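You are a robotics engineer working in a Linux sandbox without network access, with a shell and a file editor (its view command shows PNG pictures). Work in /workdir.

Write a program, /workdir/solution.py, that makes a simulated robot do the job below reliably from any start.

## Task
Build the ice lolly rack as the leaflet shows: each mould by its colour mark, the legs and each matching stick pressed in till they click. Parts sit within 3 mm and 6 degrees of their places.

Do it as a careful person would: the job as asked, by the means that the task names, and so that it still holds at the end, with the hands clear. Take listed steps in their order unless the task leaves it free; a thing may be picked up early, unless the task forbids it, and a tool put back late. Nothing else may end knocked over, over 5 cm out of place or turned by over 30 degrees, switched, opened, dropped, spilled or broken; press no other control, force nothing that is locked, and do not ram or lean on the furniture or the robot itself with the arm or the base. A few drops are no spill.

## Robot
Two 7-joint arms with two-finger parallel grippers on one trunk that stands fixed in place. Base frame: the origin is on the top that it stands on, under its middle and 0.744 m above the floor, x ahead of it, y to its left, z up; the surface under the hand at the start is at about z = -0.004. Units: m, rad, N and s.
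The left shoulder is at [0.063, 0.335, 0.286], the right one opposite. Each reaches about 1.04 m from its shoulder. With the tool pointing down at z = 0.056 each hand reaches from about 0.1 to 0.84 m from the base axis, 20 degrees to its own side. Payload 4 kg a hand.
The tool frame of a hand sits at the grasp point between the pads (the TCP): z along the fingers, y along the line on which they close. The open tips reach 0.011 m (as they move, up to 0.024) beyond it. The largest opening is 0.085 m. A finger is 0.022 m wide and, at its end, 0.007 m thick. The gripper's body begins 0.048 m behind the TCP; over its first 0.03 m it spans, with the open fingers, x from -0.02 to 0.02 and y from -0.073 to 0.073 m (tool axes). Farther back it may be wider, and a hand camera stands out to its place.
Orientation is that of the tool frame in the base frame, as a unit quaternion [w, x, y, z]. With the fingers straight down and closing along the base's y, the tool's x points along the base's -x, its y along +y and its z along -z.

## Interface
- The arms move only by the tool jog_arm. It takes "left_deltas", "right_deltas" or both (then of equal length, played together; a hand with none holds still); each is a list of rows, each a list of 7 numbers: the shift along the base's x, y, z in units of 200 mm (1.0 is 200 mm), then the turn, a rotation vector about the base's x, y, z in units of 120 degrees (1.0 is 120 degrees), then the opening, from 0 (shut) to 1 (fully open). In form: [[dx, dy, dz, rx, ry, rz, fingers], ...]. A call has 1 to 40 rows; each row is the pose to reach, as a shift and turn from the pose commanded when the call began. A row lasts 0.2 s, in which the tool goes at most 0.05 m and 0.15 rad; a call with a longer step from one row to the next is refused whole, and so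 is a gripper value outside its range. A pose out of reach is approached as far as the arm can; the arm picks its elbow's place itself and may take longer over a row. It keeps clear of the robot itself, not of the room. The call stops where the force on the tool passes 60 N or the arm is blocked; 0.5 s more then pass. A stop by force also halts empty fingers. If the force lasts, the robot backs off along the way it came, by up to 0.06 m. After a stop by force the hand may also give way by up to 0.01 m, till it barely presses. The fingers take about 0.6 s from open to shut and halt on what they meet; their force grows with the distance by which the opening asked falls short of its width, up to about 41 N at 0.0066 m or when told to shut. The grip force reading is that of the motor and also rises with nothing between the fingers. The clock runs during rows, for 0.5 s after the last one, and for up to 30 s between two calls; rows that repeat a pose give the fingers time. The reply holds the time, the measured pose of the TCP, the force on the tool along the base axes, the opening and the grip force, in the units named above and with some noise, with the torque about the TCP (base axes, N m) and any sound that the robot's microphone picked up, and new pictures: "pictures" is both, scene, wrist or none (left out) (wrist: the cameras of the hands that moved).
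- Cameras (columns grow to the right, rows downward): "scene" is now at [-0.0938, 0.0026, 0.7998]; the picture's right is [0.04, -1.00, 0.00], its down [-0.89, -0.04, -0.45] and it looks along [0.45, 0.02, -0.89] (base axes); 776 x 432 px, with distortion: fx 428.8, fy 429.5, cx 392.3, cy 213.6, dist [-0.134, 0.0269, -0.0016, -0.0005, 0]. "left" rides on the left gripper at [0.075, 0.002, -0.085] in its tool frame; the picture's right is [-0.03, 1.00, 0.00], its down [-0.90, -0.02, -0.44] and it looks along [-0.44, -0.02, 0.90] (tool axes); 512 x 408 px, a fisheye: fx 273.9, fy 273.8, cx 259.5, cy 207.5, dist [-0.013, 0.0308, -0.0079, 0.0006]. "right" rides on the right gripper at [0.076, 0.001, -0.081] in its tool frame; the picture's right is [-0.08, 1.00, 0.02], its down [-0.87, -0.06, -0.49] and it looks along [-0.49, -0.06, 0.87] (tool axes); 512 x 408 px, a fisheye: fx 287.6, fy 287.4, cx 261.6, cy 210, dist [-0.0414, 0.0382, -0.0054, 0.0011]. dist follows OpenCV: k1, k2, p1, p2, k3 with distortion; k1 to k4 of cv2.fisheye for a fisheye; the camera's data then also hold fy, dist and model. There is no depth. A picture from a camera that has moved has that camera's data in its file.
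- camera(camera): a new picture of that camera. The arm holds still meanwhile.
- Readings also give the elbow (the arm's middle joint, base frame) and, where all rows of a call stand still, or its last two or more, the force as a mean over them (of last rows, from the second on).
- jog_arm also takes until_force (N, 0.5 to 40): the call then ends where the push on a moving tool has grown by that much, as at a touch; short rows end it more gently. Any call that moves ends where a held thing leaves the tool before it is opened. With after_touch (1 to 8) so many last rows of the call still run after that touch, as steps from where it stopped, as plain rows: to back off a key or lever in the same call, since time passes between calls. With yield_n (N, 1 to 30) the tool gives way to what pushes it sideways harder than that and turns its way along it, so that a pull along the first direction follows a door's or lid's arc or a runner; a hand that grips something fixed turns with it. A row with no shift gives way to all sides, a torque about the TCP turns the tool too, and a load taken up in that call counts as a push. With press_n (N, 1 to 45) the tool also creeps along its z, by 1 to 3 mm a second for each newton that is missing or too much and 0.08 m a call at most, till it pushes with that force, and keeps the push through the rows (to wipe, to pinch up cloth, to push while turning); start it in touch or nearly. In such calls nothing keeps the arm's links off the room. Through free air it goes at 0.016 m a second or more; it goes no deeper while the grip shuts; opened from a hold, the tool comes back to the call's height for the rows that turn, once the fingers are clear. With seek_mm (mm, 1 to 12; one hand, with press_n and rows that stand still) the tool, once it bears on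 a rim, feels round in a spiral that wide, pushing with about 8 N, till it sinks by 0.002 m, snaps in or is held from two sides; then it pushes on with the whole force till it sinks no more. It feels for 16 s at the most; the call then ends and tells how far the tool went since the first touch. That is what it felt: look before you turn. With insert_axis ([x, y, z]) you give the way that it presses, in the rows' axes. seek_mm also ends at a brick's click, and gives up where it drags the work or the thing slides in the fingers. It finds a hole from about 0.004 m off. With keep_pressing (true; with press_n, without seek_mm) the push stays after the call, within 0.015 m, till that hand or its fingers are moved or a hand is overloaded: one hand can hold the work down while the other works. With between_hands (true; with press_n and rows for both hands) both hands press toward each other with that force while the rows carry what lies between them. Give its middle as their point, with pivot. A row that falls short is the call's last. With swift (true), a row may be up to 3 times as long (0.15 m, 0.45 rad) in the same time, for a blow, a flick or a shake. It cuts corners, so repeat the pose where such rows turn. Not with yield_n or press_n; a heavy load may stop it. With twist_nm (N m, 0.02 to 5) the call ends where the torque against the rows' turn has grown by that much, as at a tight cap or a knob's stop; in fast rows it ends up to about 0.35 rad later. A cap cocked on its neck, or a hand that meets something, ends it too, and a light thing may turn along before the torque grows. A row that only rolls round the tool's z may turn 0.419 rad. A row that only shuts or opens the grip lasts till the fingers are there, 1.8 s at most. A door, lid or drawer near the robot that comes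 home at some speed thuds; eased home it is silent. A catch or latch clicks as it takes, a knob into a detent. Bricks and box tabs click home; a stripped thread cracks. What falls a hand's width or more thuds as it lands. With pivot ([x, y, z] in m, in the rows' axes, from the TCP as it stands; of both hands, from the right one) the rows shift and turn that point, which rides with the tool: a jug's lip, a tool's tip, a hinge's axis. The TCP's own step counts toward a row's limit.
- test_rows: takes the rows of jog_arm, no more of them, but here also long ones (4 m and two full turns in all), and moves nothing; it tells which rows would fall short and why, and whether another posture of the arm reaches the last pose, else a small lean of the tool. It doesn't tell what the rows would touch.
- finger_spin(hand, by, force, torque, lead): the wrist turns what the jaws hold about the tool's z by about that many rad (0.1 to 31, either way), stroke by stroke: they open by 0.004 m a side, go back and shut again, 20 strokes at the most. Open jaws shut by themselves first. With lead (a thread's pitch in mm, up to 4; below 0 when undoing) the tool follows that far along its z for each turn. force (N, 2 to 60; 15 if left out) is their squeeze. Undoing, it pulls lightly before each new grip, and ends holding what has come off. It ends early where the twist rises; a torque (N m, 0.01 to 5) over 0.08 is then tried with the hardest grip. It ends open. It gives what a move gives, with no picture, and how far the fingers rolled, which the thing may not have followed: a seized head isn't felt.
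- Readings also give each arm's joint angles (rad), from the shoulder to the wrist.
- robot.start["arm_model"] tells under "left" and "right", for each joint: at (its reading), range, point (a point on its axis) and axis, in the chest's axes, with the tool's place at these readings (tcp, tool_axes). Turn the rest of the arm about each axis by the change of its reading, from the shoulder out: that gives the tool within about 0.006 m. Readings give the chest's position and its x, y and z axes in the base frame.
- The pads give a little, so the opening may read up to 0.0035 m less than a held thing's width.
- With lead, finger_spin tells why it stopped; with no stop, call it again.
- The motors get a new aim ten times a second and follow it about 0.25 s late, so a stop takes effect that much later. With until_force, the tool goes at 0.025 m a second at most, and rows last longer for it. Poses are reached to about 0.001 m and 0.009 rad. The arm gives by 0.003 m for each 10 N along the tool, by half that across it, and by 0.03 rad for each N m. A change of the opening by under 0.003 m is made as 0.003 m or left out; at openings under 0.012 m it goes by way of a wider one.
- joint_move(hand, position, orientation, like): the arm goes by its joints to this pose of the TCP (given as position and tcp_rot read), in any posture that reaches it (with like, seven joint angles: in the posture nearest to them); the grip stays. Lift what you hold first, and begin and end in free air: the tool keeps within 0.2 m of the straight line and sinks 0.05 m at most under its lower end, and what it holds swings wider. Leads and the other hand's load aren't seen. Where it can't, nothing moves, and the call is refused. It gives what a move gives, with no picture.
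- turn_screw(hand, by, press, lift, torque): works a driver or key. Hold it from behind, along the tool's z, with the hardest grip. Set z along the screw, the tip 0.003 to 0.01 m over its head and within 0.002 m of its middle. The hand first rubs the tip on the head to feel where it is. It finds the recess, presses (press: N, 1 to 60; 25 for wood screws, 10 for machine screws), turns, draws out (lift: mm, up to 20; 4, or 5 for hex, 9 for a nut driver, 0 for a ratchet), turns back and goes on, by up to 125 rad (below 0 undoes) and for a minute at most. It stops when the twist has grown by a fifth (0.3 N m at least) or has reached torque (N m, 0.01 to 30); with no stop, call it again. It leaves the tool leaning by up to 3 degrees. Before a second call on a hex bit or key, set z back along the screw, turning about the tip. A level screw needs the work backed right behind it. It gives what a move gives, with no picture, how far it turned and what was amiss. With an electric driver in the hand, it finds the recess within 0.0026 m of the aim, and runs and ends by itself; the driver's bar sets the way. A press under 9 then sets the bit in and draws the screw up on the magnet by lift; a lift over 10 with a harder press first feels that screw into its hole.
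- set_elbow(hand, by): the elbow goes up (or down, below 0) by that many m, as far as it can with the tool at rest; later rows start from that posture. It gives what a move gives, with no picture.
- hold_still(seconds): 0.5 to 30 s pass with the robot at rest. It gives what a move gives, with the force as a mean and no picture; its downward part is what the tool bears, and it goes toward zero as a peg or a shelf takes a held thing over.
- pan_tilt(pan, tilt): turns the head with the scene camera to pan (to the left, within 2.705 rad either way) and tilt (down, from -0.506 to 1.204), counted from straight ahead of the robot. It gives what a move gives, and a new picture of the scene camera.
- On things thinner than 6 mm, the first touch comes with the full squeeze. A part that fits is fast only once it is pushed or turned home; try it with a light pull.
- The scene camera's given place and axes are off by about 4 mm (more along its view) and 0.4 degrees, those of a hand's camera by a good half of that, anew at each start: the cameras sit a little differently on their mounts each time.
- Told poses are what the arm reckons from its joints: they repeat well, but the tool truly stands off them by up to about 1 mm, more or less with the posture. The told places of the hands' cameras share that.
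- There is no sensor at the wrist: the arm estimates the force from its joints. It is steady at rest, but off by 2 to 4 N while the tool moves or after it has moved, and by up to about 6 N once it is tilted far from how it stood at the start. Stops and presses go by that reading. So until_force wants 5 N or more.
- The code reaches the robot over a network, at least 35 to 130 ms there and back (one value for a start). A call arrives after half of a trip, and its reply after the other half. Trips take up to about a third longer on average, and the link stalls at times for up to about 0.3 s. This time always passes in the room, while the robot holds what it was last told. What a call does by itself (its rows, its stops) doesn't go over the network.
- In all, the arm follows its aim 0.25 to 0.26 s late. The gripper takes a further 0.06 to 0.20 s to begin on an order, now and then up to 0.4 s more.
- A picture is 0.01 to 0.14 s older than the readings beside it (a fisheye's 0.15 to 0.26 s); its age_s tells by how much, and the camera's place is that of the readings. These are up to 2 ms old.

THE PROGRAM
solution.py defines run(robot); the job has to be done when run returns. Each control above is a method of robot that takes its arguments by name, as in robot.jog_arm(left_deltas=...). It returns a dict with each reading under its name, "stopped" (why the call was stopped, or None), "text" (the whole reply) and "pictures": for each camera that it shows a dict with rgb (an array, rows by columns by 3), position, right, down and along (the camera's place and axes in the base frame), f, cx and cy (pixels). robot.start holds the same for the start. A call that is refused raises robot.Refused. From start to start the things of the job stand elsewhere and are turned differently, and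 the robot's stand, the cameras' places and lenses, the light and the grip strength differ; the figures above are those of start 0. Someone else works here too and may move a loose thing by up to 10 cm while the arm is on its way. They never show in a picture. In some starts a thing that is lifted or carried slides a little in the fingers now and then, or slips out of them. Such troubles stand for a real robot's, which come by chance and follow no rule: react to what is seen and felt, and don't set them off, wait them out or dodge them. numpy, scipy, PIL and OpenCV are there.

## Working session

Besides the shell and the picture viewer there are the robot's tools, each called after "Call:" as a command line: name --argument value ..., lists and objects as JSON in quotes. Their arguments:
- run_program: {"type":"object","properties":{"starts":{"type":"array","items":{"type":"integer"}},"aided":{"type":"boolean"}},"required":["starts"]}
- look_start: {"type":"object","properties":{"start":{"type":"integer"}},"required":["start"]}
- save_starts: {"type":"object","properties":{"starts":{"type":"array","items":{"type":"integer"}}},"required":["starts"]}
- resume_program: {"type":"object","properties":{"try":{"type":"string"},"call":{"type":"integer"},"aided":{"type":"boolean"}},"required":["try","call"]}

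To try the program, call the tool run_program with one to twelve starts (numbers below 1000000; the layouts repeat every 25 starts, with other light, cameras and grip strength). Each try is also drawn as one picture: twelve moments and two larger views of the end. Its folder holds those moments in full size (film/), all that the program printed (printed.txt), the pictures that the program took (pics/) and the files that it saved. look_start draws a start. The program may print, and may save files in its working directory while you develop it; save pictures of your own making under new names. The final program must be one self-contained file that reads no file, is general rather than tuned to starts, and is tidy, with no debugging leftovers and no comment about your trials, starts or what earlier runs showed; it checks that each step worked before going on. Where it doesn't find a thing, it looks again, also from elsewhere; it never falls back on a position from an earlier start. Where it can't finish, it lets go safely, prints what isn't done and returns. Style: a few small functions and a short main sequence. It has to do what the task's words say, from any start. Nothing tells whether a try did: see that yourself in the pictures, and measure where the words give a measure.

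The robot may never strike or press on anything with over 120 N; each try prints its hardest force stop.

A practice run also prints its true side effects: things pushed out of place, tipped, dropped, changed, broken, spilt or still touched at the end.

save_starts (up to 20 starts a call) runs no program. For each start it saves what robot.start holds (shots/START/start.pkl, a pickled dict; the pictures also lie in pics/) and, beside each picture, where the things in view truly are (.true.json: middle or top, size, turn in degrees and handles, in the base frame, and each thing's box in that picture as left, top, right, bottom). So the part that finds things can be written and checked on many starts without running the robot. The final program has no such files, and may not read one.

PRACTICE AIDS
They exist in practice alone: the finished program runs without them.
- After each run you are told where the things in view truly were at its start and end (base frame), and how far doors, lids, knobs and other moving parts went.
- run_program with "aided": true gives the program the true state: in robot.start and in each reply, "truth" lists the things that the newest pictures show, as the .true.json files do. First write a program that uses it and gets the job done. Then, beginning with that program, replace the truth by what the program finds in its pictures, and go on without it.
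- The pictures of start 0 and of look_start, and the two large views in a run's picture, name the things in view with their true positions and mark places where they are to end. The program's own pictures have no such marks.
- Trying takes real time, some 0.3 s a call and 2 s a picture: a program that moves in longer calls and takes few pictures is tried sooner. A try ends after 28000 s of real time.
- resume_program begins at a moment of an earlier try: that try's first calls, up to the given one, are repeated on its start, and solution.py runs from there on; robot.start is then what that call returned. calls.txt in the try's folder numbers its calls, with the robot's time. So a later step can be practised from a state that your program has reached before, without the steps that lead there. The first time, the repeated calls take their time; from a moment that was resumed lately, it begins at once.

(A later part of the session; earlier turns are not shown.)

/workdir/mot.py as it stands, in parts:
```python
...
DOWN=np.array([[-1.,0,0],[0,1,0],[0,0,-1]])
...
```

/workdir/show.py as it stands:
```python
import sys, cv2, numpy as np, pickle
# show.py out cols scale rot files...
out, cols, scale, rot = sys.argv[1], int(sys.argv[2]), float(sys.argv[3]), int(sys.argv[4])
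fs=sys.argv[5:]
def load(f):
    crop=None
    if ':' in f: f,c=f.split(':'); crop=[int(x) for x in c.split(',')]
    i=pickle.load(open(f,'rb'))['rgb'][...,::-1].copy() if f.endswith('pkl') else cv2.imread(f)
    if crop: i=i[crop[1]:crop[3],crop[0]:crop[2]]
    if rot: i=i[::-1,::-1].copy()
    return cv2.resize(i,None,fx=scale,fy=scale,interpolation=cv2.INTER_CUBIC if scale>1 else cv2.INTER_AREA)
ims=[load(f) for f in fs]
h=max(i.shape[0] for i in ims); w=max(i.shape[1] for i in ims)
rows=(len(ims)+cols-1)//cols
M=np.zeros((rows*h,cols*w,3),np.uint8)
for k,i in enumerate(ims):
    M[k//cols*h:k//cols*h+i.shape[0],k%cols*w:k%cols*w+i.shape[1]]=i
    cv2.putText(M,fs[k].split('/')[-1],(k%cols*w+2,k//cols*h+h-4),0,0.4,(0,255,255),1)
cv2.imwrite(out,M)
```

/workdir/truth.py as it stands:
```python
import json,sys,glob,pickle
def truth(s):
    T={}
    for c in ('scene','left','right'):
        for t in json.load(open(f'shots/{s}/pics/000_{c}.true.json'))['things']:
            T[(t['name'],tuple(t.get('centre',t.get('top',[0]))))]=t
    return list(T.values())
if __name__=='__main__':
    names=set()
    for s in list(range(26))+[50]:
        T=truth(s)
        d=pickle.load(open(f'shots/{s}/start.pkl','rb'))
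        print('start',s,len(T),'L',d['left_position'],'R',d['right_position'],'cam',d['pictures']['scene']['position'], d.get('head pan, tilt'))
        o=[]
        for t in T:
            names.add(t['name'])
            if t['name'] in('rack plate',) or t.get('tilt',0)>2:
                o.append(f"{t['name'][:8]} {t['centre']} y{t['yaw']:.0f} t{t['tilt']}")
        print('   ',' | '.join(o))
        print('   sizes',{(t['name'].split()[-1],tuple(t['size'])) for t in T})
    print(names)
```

View /workdir/v/m.png

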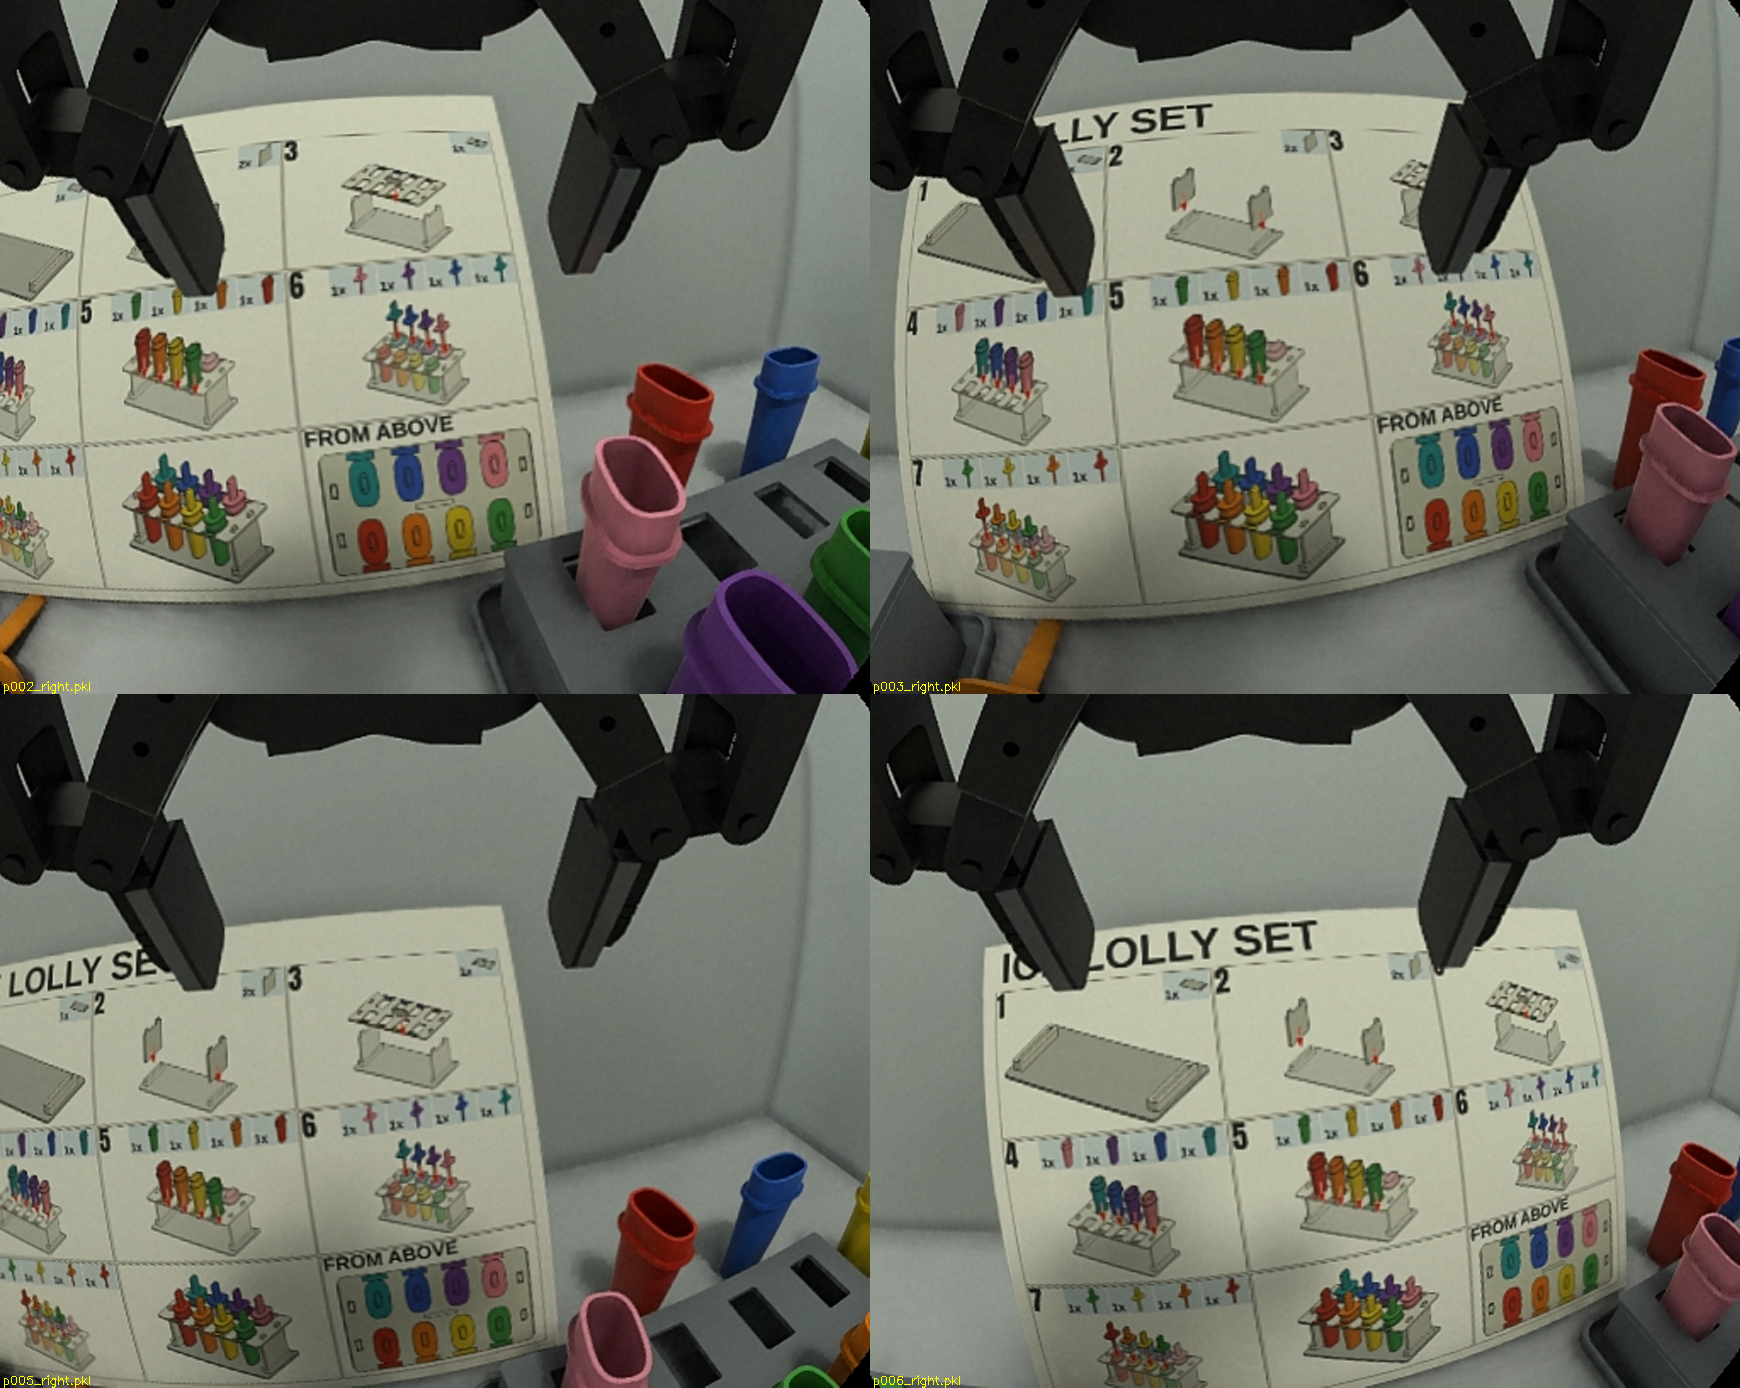

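```bash
cd /workdir; R=runs/005_start0; python3 show.py v/m.png 2 1.6 1 $R/p007* $R/p008* $R/p009* $R/p010*;  python3 show.py v/m2.png 2 1.6 1 $R/p013* $R/p014* $R/p015* $R/p016*
```

```text
(no output)
```

View /workdir/v/m.png

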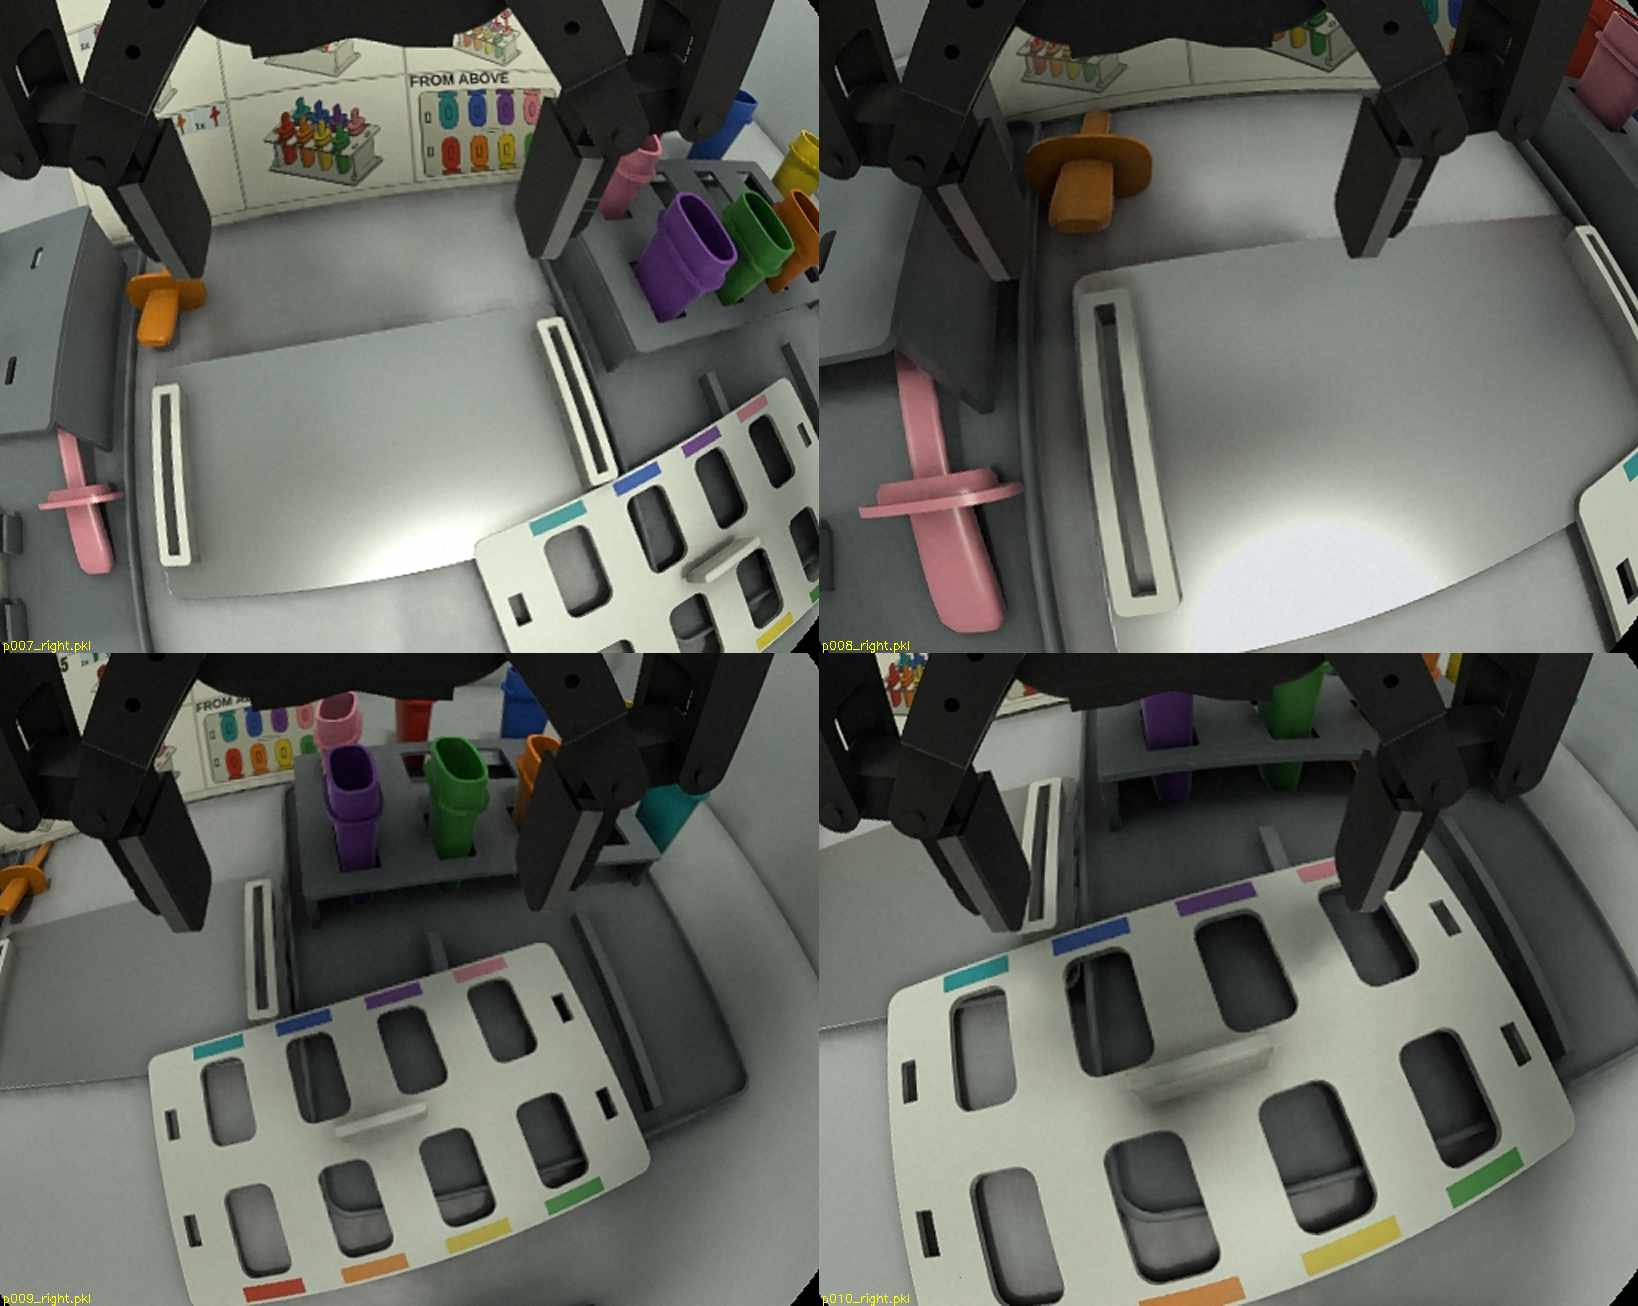

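View /workdir/v/m2.png

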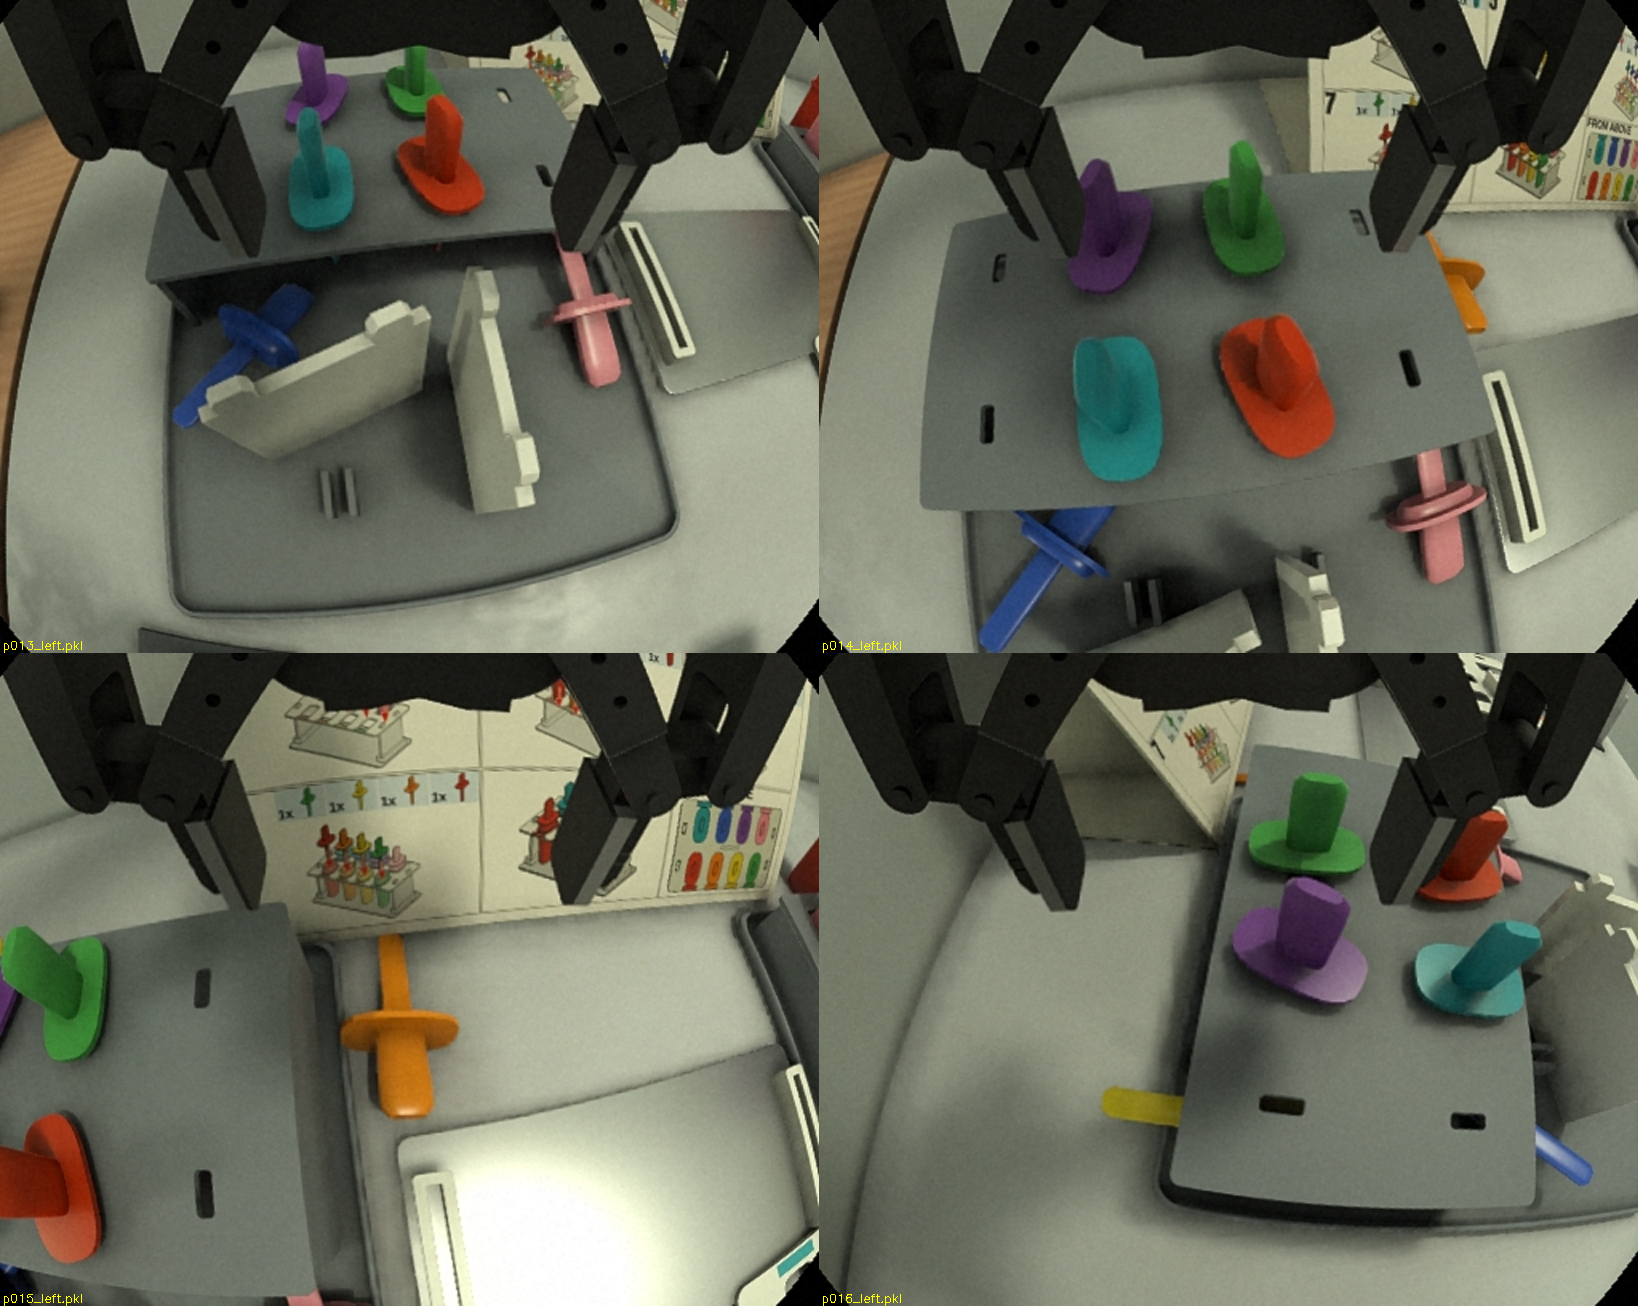

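```bash
cd /workdir
cat > geo.py <<'E'
import numpy as np, cv2, pickle, glob
def axes(P): return np.array([P['right'],P['down'],P['along']])
def project(P,X):
    c=(np.asarray(X,float)-P['position'])@axes(P).T
    k=P['dist']
    if P['model']=='fisheye':
        r=np.hypot(c[...,0],c[...,1])+1e-12; t=np.arctan2(r,c[...,2]); t2=t*t
        g=t*(1+t2*(k[0]+t2*(k[1]+t2*(k[2]+t2*k[3]))))/r
        x,y=c[...,0]*g,c[...,1]*g
    else:
        x,y=c[...,0]/c[...,2],c[...,1]/c[...,2]; r2=x*x+y*y
        g=1+r2*(k[0]+r2*(k[1]+r2*k[4]))
        x,y=x*g+2*k[2]*x*y+k[3]*(r2+2*x*x), y*g+k[2]*(r2+2*y*y)+2*k[3]*x*y
    return np.stack([P['cx']+P['f']*x,P['cy']+P['fy']*y],-1)
def ray(P,uv):
    uv=np.asarray(uv,float); x=(uv[...,0]-P['cx'])/P['f']; y=(uv[...,1]-P['cy'])/P['fy']; k=P['dist']
    r=np.hypot(x,y)+1e-12; t=r.copy()
    for _ in range(8):
        t2=t*t; t=r/(1+t2*(k[0]+t2*(k[1]+t2*(k[2]+t2*k[3]))))
    return np.stack([x/r*np.sin(t),y/r*np.sin(t),np.cos(t)],-1)@axes(P)
def ortho(P,z,x0,x1,y0,y1,res):
    xs=np.arange(x1,x0,-res); ys=np.arange(y1,y0,-res)
    X=np.stack(np.broadcast_arrays(xs[:,None],ys[None,:],z),-1)
    uv=project(P,X).astype(np.float32)
    return cv2.remap(P['rgb'],uv[...,0],uv[...,1],cv2.INTER_CUBIC)
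def load(f): return pickle.load(open(glob.glob(f)[0],'rb'))
E
python3 - <<'E'
from geo import *
ims=[]
for s in [0,1,2,3,5,6,8,9,13,14,16,20]:
    P=pickle.load(open(f'shots/{s}/start.pkl','rb'))['pictures']['scene']
    o=ortho(P,-0.003,-0.2,0.9,-1.1,0.9,0.004)[...,::-1].copy()
    for x in (0,0.5,0.7): cv2.line(o,(0,int((0.9-x)/0.004)),(500,int((0.9-x)/0.004)),(0,255,255),1)
    for y in (-0.5,0,0.5): cv2.line(o,(int((0.9-y)/0.004),0),(int((0.9-y)/0.004),300),(0,255,255),1)
    cv2.putText(o,str(s),(3,15),0,0.6,(0,0,255),2)
    ims.append(o)
cv2.imwrite('v/m.png',np.vstack([np.hstack(ims[i:i+3]) for i in range(0,12,3)]))
E
```

```text
(no output)
```

View /workdir/v/m.png

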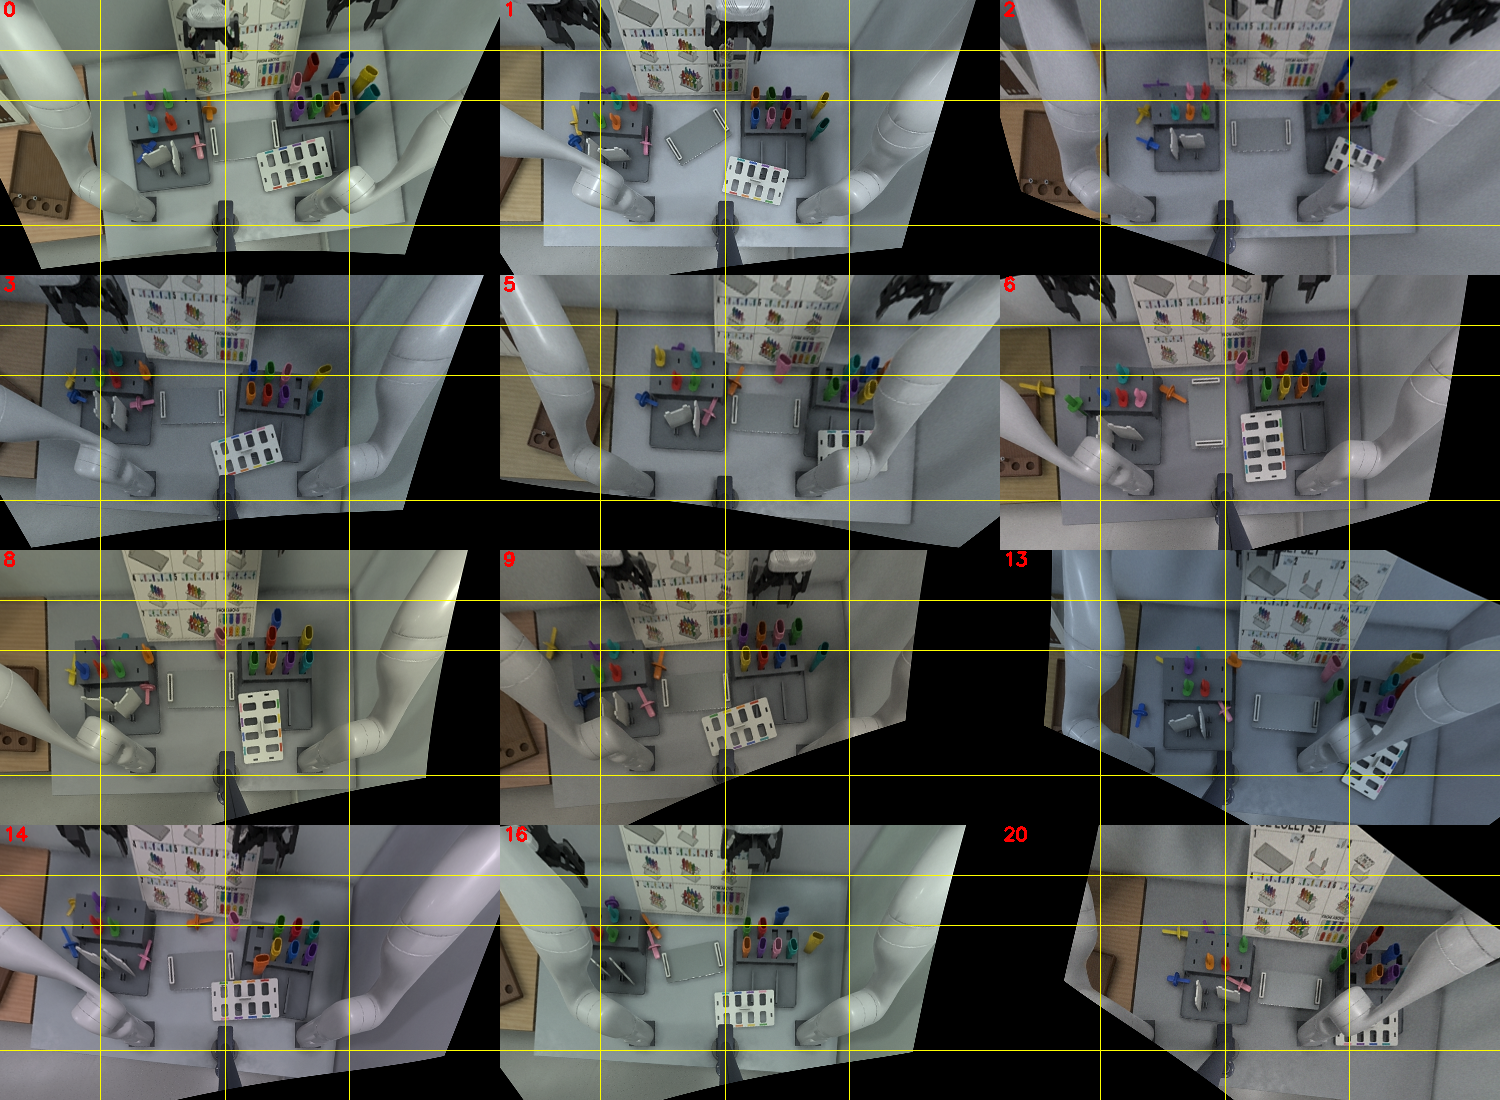

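```bash
cd /workdir; cat > mot.py <<'E'
import numpy as np, cv2, pickle, time, os
from scipy.spatial.transform import Rotation as Rot
DOWN=np.array([[-1.,0,0],[0,1,0],[0,0,-1]])
def rz(a): return Rot.from_rotvec([0,0,a]).as_matrix()
def ry(a): return Rot.from_rotvec([0,a,0]).as_matrix()
def rx(a): return Rot.from_rotvec([a,0,0]).as_matrix()
def wrap(a): return (a+np.pi)%(2*np.pi)-np.pi
SH={'left':np.array([0.06,0.33]),'right':np.array([0.06,-0.33])}
def split(h,p,R):
    ax=np.cross([0,0,-1.],R[:,2]); n=np.linalg.norm(ax)
    lean=ax/max(n,1e-9)*np.arctan2(n,-R[2,2])
    F=Rot.from_rotvec(-lean).as_matrix()@R
    az=np.arctan2(*(p[:2]-SH[h])[::-1])
    return lean, az+wrap(np.arctan2(F[1,0],F[0,0])-az)
def join(lean,cam): return Rot.from_rotvec(lean).as_matrix()@rz(cam+np.pi)@DOWN
def down(cam): return join([0,0,0],np.radians(cam))
class Bot:
    def __init__(s,robot):
        s.r=robot; s.last=robot.start; s.open={'left':1.,'right':1.}; s.n=0
        for h in s.open: s.open[h]=min(1,s.last[h+'_opening']/0.085)
    def pose(s,h):
        q=s.last[h+'_tcp_rot']
        return np.array(s.last[h+'_position']),Rot.from_quat([q[1],q[2],q[3],q[0]]).as_matrix()
    def rows(s,h,p=None,R=None,o=None,step=0.045):
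        p0,R0=s.pose(h)
        p=p0 if p is None else np.array(p,float); R=R0 if R is None else R
        if o is not None: s.open[h]=min(1,o/0.085)
        l0,y0=split(h,p0,R0); l1,y1=split(h,p,R)
        n=int(max(1,np.ceil(np.linalg.norm(p-p0)/step),np.ceil((np.linalg.norm(l1-l0)+abs(y1-y0))/0.14)))
        out=[]
        for k in range(1,n+1):
            t=k/n
            rv=Rot.from_matrix(join(l0+(l1-l0)*t,y0+(y1-y0)*t)@R0.T).as_rotvec()
            out.append(list((p-p0)*t/0.2)+list(rv/np.radians(120))+[s.open[h]])
        return out
    def send(s,rows,hold=0,**kw):
        n=max(len(r) for r in rows.values())+hold
        if n>40: print('too long',n); n=40
        s.last=s.r.jog_arm(**{h+'_deltas':(r+[r[-1]]*n)[:n] for h,r in rows.items()},**kw)
        if s.last['stopped']: print('STOP',s.last['stopped'])
        for h,P in s.last['pictures'].items(): s.save(h,P)
        return s.last
    def go(s,h,p=None,R=None,o=None,step=0.045,**kw):
        return s.send({h:s.rows(h,p,R,o,step)},**kw)
    def both(s,l,r,**kw):
        return s.send({'left':s.rows('left',*l),'right':s.rows('right',*r)},**kw)
    def save(s,h,P):
        P=dict(P); P['tool']=s.pose(h) if h!='scene' else None; P['truth']=s.last.get('truth'); P['hand']=h
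        if h!='scene': P['opening']=s.last[h+'_opening']; P['q']=s.last[h+'_joint angles']
        pickle.dump(P,open(f'p{s.n:03d}_{h}.pkl','wb')); s.n+=1
        return P
    def pic(s,h):
        return s.save(h,s.r.camera(camera=h)['pictures'][h])
E
cat > solution.py <<'E'
import sys; sys.path.insert(0,'/workdir')
from mot import *
def run(robot):
    b=Bot(robot); T=robot.start['truth']; t0=time.time()
    for h in ('left','right'): b.save(h,robot.start['pictures'][h])
    leg=np.mean([t['centre'] for t in T if 'leg' in t['name']],0); leg[2]=0
    mo=np.mean([t['centre'] for t in T if 'mould' in t['name']],0); mo[2]=0
    pl=np.array([t['centre'] for t in T if 'plate' in t['name']][0]); pl[2]=0
    k=dict(hold=2,pictures='wrist')
    def B(l,r):
        b.both(l,r,**k); print([ (np.round(b.last[h+'_joint angles'],2).tolist(), np.round(b.last[h+'_elbow'],2).tolist(), round(float(np.linalg.norm(b.pose(h)[0]-g[0])),4)) for h,g in (('left',l),('right',r))])
    B(([0.40,0.5,0.34],down(0)),([0.40,-0.3,0.34],down(0)))
    B(([0.32,0.2,0.34],down(60)),([0.32,-0.1,0.34],down(-60)))
    az=np.degrees(np.arctan2(pl[1]+0.33,pl[0]-0.06)); d=np.array([np.cos(np.radians(az)),np.sin(np.radians(az)),0])
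    r=np.linalg.norm(pl[:2]-SH['right']); pp=pl+d*max(0,0.26-r)+[0,0,0.2]
    lx=max(leg[0],0.27)
    B(([lx,leg[1],0.2],down(10)),(pp,down(az)))
    B(([lx,leg[1]-0.03,0.2],down(-110)),(pp,down(az-100)))
    B((leg+[0.17,-0.14,0.22],down(-90)),(pp,down(az+100)))
    B(([min(leg[0]+0.28,0.52),leg[1]+0.02,0.22],down(0)),([mo[0]-0.03,mo[1],0.22],down(0)))
    B((leg+[0.15,0.17,0.2],down(90)),([mo[0]-0.02,mo[1]+0.03,0.22],down(90)))
    B((leg+[0.1,0.1,0.25],down(60)),([leg[0]+0.1,leg[1]-0.33,0.2],down(0)))
    b.go('right',[leg[0]+0.1,leg[1]-0.33,0.2],down(100),**k)
    print(time.time()-t0)
E
```

```text
(no output)
```

Call:
run_program --starts '[100,113,109]' --aided true

```text
start 100: the program ran to its end; ended at 36 s after 9 calls; force stops 0; side effects: none; picture: runs/006_start100/film.png
truly, at the start (base frame, m): rack plate middle [0.238, -0.272, 0.025], turned -77.0 degrees; red mould middle [0.574, -0.317, 0.05], turned -77.0 degrees; orange mould middle [0.43, -0.391, 0.055], turned -86.0 degrees; yellow mould middle [0.533, -0.517, 0.05], turned -34.0 degrees; green mould middle [0.423, -0.328, 0.055], turned 97.0 degrees; teal mould middle [0.463, -0.529, 0.05], turned -60.0 degrees; blue mould middle [0.587, -0.429, 0.05], turned -173.0 degrees; purple mould middle [0.415, -0.264, 0.055], turned 97.0 degrees; pink mould middle [0.498, -0.254, 0.055], turned 85.0 degrees; rack leg middle [0.25, 0.257, 0.054], turned 26.0 degrees; rack leg middle [0.244, 0.188, 0.054], turned 96.0 degrees; red stick middle [0.365, 0.201, 0.066], turned -66.0 degrees; orange stick middle [0.467, 0.065, 0.011], turned -29.0 degrees; yellow stick middle [0.458, 0.343, 0.022], turned -168.0 degrees; green stick middle [0.448, 0.211, 0.066], turned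 -78.0 degrees; teal stick middle [0.358, 0.264, 0.066], turned 97.0 degrees
truly, at the end (base frame, m): rack plate middle [0.238, -0.272, 0.025], turned -77.0 degrees; red mould middle [0.574, -0.317, 0.05], turned -77.0 degrees; orange mould middle [0.43, -0.391, 0.055], turned -86.0 degrees; yellow mould middle [0.533, -0.517, 0.05], turned -34.0 degrees; green mould middle [0.423, -0.328, 0.055], turned 97.0 degrees; teal mould middle [0.463, -0.529, 0.05], turned -60.0 degrees; blue mould middle [0.587, -0.429, 0.05], turned -173.0 degrees; purple mould middle [0.415, -0.264, 0.055], turned 97.0 degrees; pink mould middle [0.498, -0.254, 0.055], turned 85.0 degrees; rack leg middle [0.25, 0.257, 0.054], turned 26.0 degrees; rack leg middle [0.244, 0.188, 0.054], turned 96.0 degrees; red stick middle [0.365, 0.201, 0.066], turned -66.0 degrees; orange stick middle [0.467, 0.065, 0.011], turned -29.0 degrees; yellow stick middle [0.458, 0.343, 0.022], turned -168.0 degrees; green stick middle [0.448, 0.211, 0.066], turned -78.0 degrees; teal stick middle [0.358, 0.264, 0.066], turned 97.0 degrees
[([-0.25, 0.16, 0.26, 1.57, -0.04, 1.41, 0.52], [0.13, 0.35, 0.7], 0.0005), ([-0.66, 0.13, -0.84, 1.66, 0.1, 1.4, -0.2], [0.1, -0.37, 0.7], 0.0005)]
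[([0.23, -0.04, -0.21, 1.79, -0.01, 1.39, -1.48], [0.04, 0.34, 0.71], 0.0007), ([0.39, 0.1, -0.36, 1.65, 0.04, 1.4, -1.81], [0.1, -0.32, 0.7], 0.0005)]
[([0.26, -0.02, -0.2, 2.26, -0.0, 0.9, -0.64], [0.05, 0.34, 0.71], 0.0007), ([0.1, 0.04, -0.22, 2.2, 0.01, 0.9, -0.02], [0.08, -0.33, 0.71], 0.0002)]
[([0.31, 0.03, -0.27, 2.22, 0.01, 0.89, 1.33], [0.07, 0.33, 0.71], 0.0006), ([0.16, 0.04, -0.16, 2.21, 0.02, 0.89, -1.76], [0.08, -0.33, 0.71], 0.0002)]
[([0.44, 0.4, -0.22, 1.67, 0.1, 1.09, 0.87], [0.21, 0.27, 0.67], 0.0007), ([0.04, 0.04, -0.28, 2.21, 0.02, 0.89, 1.73], [0.08, -0.34, 0.71], 0.0003)]
[([0.3, 0.45, 0.18, 1.56, -0.08, 1.13, -0.1], [0.24, 0.28, 0.66], 0.0008), ([-0.02, 0.31, 0.13, 1.78, -0.04, 1.06, 0.16], [0.19, -0.34, 0.69], 0.0009)]
[([0.29, 0.23, 0.58, 2.01, -0.16, 0.95, -1.2], [0.16, 0.31, 0.7], 0.0006), ([-0.21, 0.35, -0.21, 1.74, 0.08, 1.06, 1.54], [0.2, -0.36, 0.68], 0.0009)]
[([0.45, 0.01, 0.43, 2.05, 0.0, 1.08, -1.08], [0.07, 0.33, 0.71], 0.0001), ([0.57, 0.26, -0.1, 1.93, 0.04, 0.95, -0.7], [0.15, -0.28, 0.69], 0.0007)]
32.01312780380249

start 113: the program ran to its end; ended at 39 s after 9 calls; force stops 0; side effects: none; picture: runs/006_start113/film.png
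truly, at the start (base frame, m): rack plate middle [0.05, -0.576, 0.03], turned 149.0 degrees; red mould middle [0.304, -0.648, 0.056], turned -107.0 degrees; orange mould middle [0.227, -0.632, 0.056], turned 78.0 degrees; yellow mould middle [0.402, -0.669, 0.05], turned -7.0 degrees; green mould middle [0.303, -0.402, 0.05], turned -93.0 degrees; teal mould middle [0.317, -0.589, 0.056], turned -102.0 degrees; blue mould middle [0.215, -0.691, 0.056], turned 78.0 degrees; purple mould middle [0.24, -0.573, 0.056], turned 78.0 degrees; pink mould middle [0.385, -0.389, 0.05], turned 117.0 degrees; rack leg middle [0.187, 0.155, 0.055], turned 17.0 degrees; rack leg middle [0.188, 0.084, 0.055], turned 96.0 degrees; red stick middle [0.304, 0.071, 0.066], turned 89.0 degrees; orange stick middle [0.4, -0.035, 0.067], turned 154.0 degrees; yellow stick middle [0.423, 0.214, 0.027], turned -158.0 degrees; green stick middle [0.306, 0.132, 0.066], turned -111.0 degrees; teal stick middle [0.457, 0.106, 0.015], turned 3.0 degrees
truly, at the end (base frame, m): rack plate middle [0.05, -0.576, 0.03], turned 149.0 degrees; red mould middle [0.304, -0.648, 0.056], turned -107.0 degrees; yellow mould middle [0.402, -0.669, 0.05], turned -7.0 degrees; green mould middle [0.303, -0.402, 0.05], turned -93.0 degrees; teal mould middle [0.317, -0.589, 0.056], turned -102.0 degrees; purple mould middle [0.24, -0.573, 0.056], turned 78.0 degrees; pink mould middle [0.385, -0.389, 0.05], turned 117.0 degrees; rack leg middle [0.187, 0.155, 0.055], turned 17.0 degrees; rack leg middle [0.188, 0.084, 0.055], turned 96.0 degrees; red stick middle [0.304, 0.071, 0.066], turned 89.0 degrees; orange stick middle [0.4, -0.035, 0.067], turned 154.0 degrees; yellow stick middle [0.423,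 0.214, 0.027], turned -158.0 degrees; green stick middle [0.306, 0.132, 0.066], turned -111.0 degrees; teal stick middle [0.457, 0.106, 0.015], turned 3.0 degrees; blue stick middle [0.234, 0.335, 0.019], turned 176.0 degrees; purple stick middle [0.384, 0.129, 0.066], turned 81.0 degrees
[([0.04, 0.17, 0.61, 1.59, -0.1, 1.41, 0.58], [0.14, 0.33, 0.7], 0.0003), ([0.15, 0.08, 0.06, 1.67, -0.0, 1.4, -0.08], [0.09, -0.33, 0.7], 0.0005)]
[([0.4, -0.04, -0.06, 1.8, -0.0, 1.38, -1.5], [0.04, 0.34, 0.71], 0.0003), ([0.94, 0.08, 0.23, 1.67, -0.01, 1.39, -1.75], [0.09, -0.3, 0.7], 0.001)]
[([0.56, 0.13, -0.24, 2.11, 0.04, 0.91, -1.0], [0.11, 0.31, 0.7], 0.0004), ([-0.63, 0.03, 1.02, 2.23, -0.02, 0.9, 0.06], [0.07, -0.35, 0.71], 0.0004)]
[([0.38, 0.21, -0.56, 2.04, 0.15, 0.93, 0.9], [0.14, 0.3, 0.7], 0.0003), ([-0.59, 0.01, 1.06, 2.24, -0.01, 0.89, -1.7], [0.06, -0.34, 0.71], 0.0004)]
[([0.57, 0.48, -0.44, 1.58, 0.22, 1.13, 0.52], [0.22, 0.23, 0.66], 0.0006), ([-0.71, 0.02, 0.93, 2.24, -0.02, 0.89, 1.79], [0.06, -0.34, 0.71], 0.0009)]
[([0.41, 0.41, -0.03, 1.63, 0.01, 1.09, -0.44], [0.22, 0.27, 0.67], 0.0008), ([-0.34, 0.14, 0.6, 2.03, -0.1, 1.0, 0.99], [0.12, -0.36, 0.7], 0.0013)]
[([0.41, 0.08, 0.29, 2.17, -0.03, 0.9, -1.67], [0.09, 0.32, 0.71], 0.0006), ([-0.43, 0.1, 0.38, 2.07, -0.04, 0.98, 2.41], [0.1, -0.35, 0.7], 0.0009)]
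[([0.57, -0.07, 0.12, 2.12, 0.01, 1.09, -1.51], [0.04, 0.35, 0.71], 0.0005), ([0.17, 0.04, -0.32, 2.21, 0.01, 0.9, -0.49], [0.08, -0.33, 0.71], 0.0004)]
34.024054765701294

start 109: the program ran to its end; ended at 39 s after 9 calls; force stops 0; side effects: none; picture: runs/006_start109/film.png
truly, at the start (base frame, m): rack plate middle [0.18, -0.053, 0.023], turned 106.0 degrees; red mould middle [0.406, -0.133, 0.054], turned 95.0 degrees; orange mould middle [0.488, -0.126, 0.054], turned 90.0 degrees; yellow mould middle [0.401, -0.071, 0.054], turned -85.0 degrees; green mould middle [0.498, -0.251, 0.054], turned -85.0 degrees; teal mould middle [0.419, -0.343, 0.049], turned -102.0 degrees; blue mould middle [0.411, -0.196, 0.054], turned -85.0 degrees; purple mould middle [0.482, -0.064, 0.054], turned -98.0 degrees; pink mould middle [0.493, -0.189, 0.054], turned 95.0 degrees; rack leg middle [0.216, 0.434, 0.054], turned 92.0 degrees; rack leg middle [0.234, 0.387, 0.054], turned 94.0 degrees; red stick middle [0.355, 0.392, 0.065], turned 90.0 degrees; orange stick middle [0.428, 0.254, 0.018], turned -130.0 degrees; yellow stick middle [0.511, 0.673, 0.016], turned 152.0 degrees; green stick middle [0.35, 0.454, 0.065], turned 95.0 degrees; teal stick middle [0.436, 0.398, 0.065], turned -102.0 degrees
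truly, at the end (base frame, m): rack plate middle [0.18, -0.053, 0.023], turned 106.0 degrees; red mould middle [0.406, -0.133, 0.054], turned 95.0 degrees; orange mould middle [0.488, -0.126, 0.054], turned 90.0 degrees; yellow mould middle [0.401, -0.071, 0.054], turned -85.0 degrees; green mould middle [0.498, -0.251, 0.054], turned -85.0 degrees; teal mould middle [0.419, -0.343, 0.049], turned -102.0 degrees; blue mould middle [0.411, -0.196, 0.054], turned -85.0 degrees; purple mould middle [0.482, -0.064, 0.054], turned -98.0 degrees; pink mould middle [0.493, -0.189, 0.054], turned 95.0 degrees; rack leg middle [0.216, 0.434, 0.054], turned 92.0 degrees; rack leg middle [0.234, 0.387, 0.054], turned 94.0 degrees; red stick middle [0.355, 0.392, 0.065], turned 90.0 degrees; orange stick middle [0.428, 0.254, 0.018], turned -130.0 degrees; yellow stick middle [0.511, 0.673, 0.016], turned 152.0 degrees; green stick middle [0.35, 0.454, 0.065], turned 95.0 degrees; teal stick middle [0.436, 0.398, 0.065], turned -102.0 degrees
[([-0.22, 0.16, 0.3, 1.58, -0.05, 1.4, 0.52], [0.13, 0.35, 0.7], 0.0004), ([0.09, 0.07, 0.01, 1.68, -0.0, 1.39, -0.08], [0.09, -0.33, 0.7], 0.0006)]
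[([0.26, -0.04, -0.18, 1.8, -0.01, 1.38, -1.48], [0.04, 0.34, 0.71], 0.0006), ([0.96, 0.09, 0.28, 1.67, -0.03, 1.4, -1.73], [0.09, -0.3, 0.7], 0.0004)]
[([0.88, -0.19, 1.11, 2.32, 0.22, 0.92, -0.09], [0.02, 0.39, 0.7], 0.0001), ([1.08, 0.13, -0.08, 2.1, 0.02, 0.91, -0.02], [0.09, -0.28, 0.7], 0.0005)]
[([1.5, -0.64, 1.15, 2.34, 0.63, 1.18, 1.21], [0.05, 0.58, 0.63], 0.0005), ([1.22, 0.13, 0.07, 2.11, -0.0, 0.9, -1.74], [0.08, -0.28, 0.7], 0.0008)]
[([2.27, -0.46, 1.78, 1.98, 0.5, 1.12, 0.86], [0.19, 0.46, 0.67], 0.0008), ([0.95, 0.14, -0.24, 2.1, 0.04, 0.91, 1.7], [0.1, -0.29, 0.7], 0.0004)]
[([2.35, -0.53, 2.33, 1.62, 0.41, 1.18, -0.11], [0.22, 0.47, 0.65], 0.0008), ([0.71, 0.3, 0.39, 1.82, -0.13, 1.05, -0.27], [0.16, -0.25, 0.69], 0.0004)]
[([2.02, -0.37, 2.62, 1.83, 0.22, 1.0, -1.06], [0.14, 0.46, 0.68], 0.0007), ([0.52, 0.34, 0.08, 1.74, -0.03, 1.06, 1.13], [0.18, -0.26, 0.68], 0.0003)]
[([1.82, -0.11, 2.41, 1.97, 0.09, 1.09, -0.49], [0.09, 0.37, 0.71], 0.0008), ([1.21, 0.53, 0.34, 1.53, -0.18, 1.12, -0.83], [0.14, -0.13, 0.65], 0.0005)]
33.541292667388916
```

```bash
cd /workdir; ls runs; df -h . | tail -1
```

```text
004_start6
005_start0
006_start100
006_start109
006_start113
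/dev/vda        252G  1.6G   80G   2% /
```

```bash
cd /workdir; sed -i 's/b.both(l,r,\*\*k); print(/b.both(l,r,**k); log(/; s/    print(time.time()-t0)//' solution.py; cat >> mot.py <<'E'
def log(*a):
    with open('log.txt','a') as f: print(*a,file=f)
E
```

```text
(no output)
```

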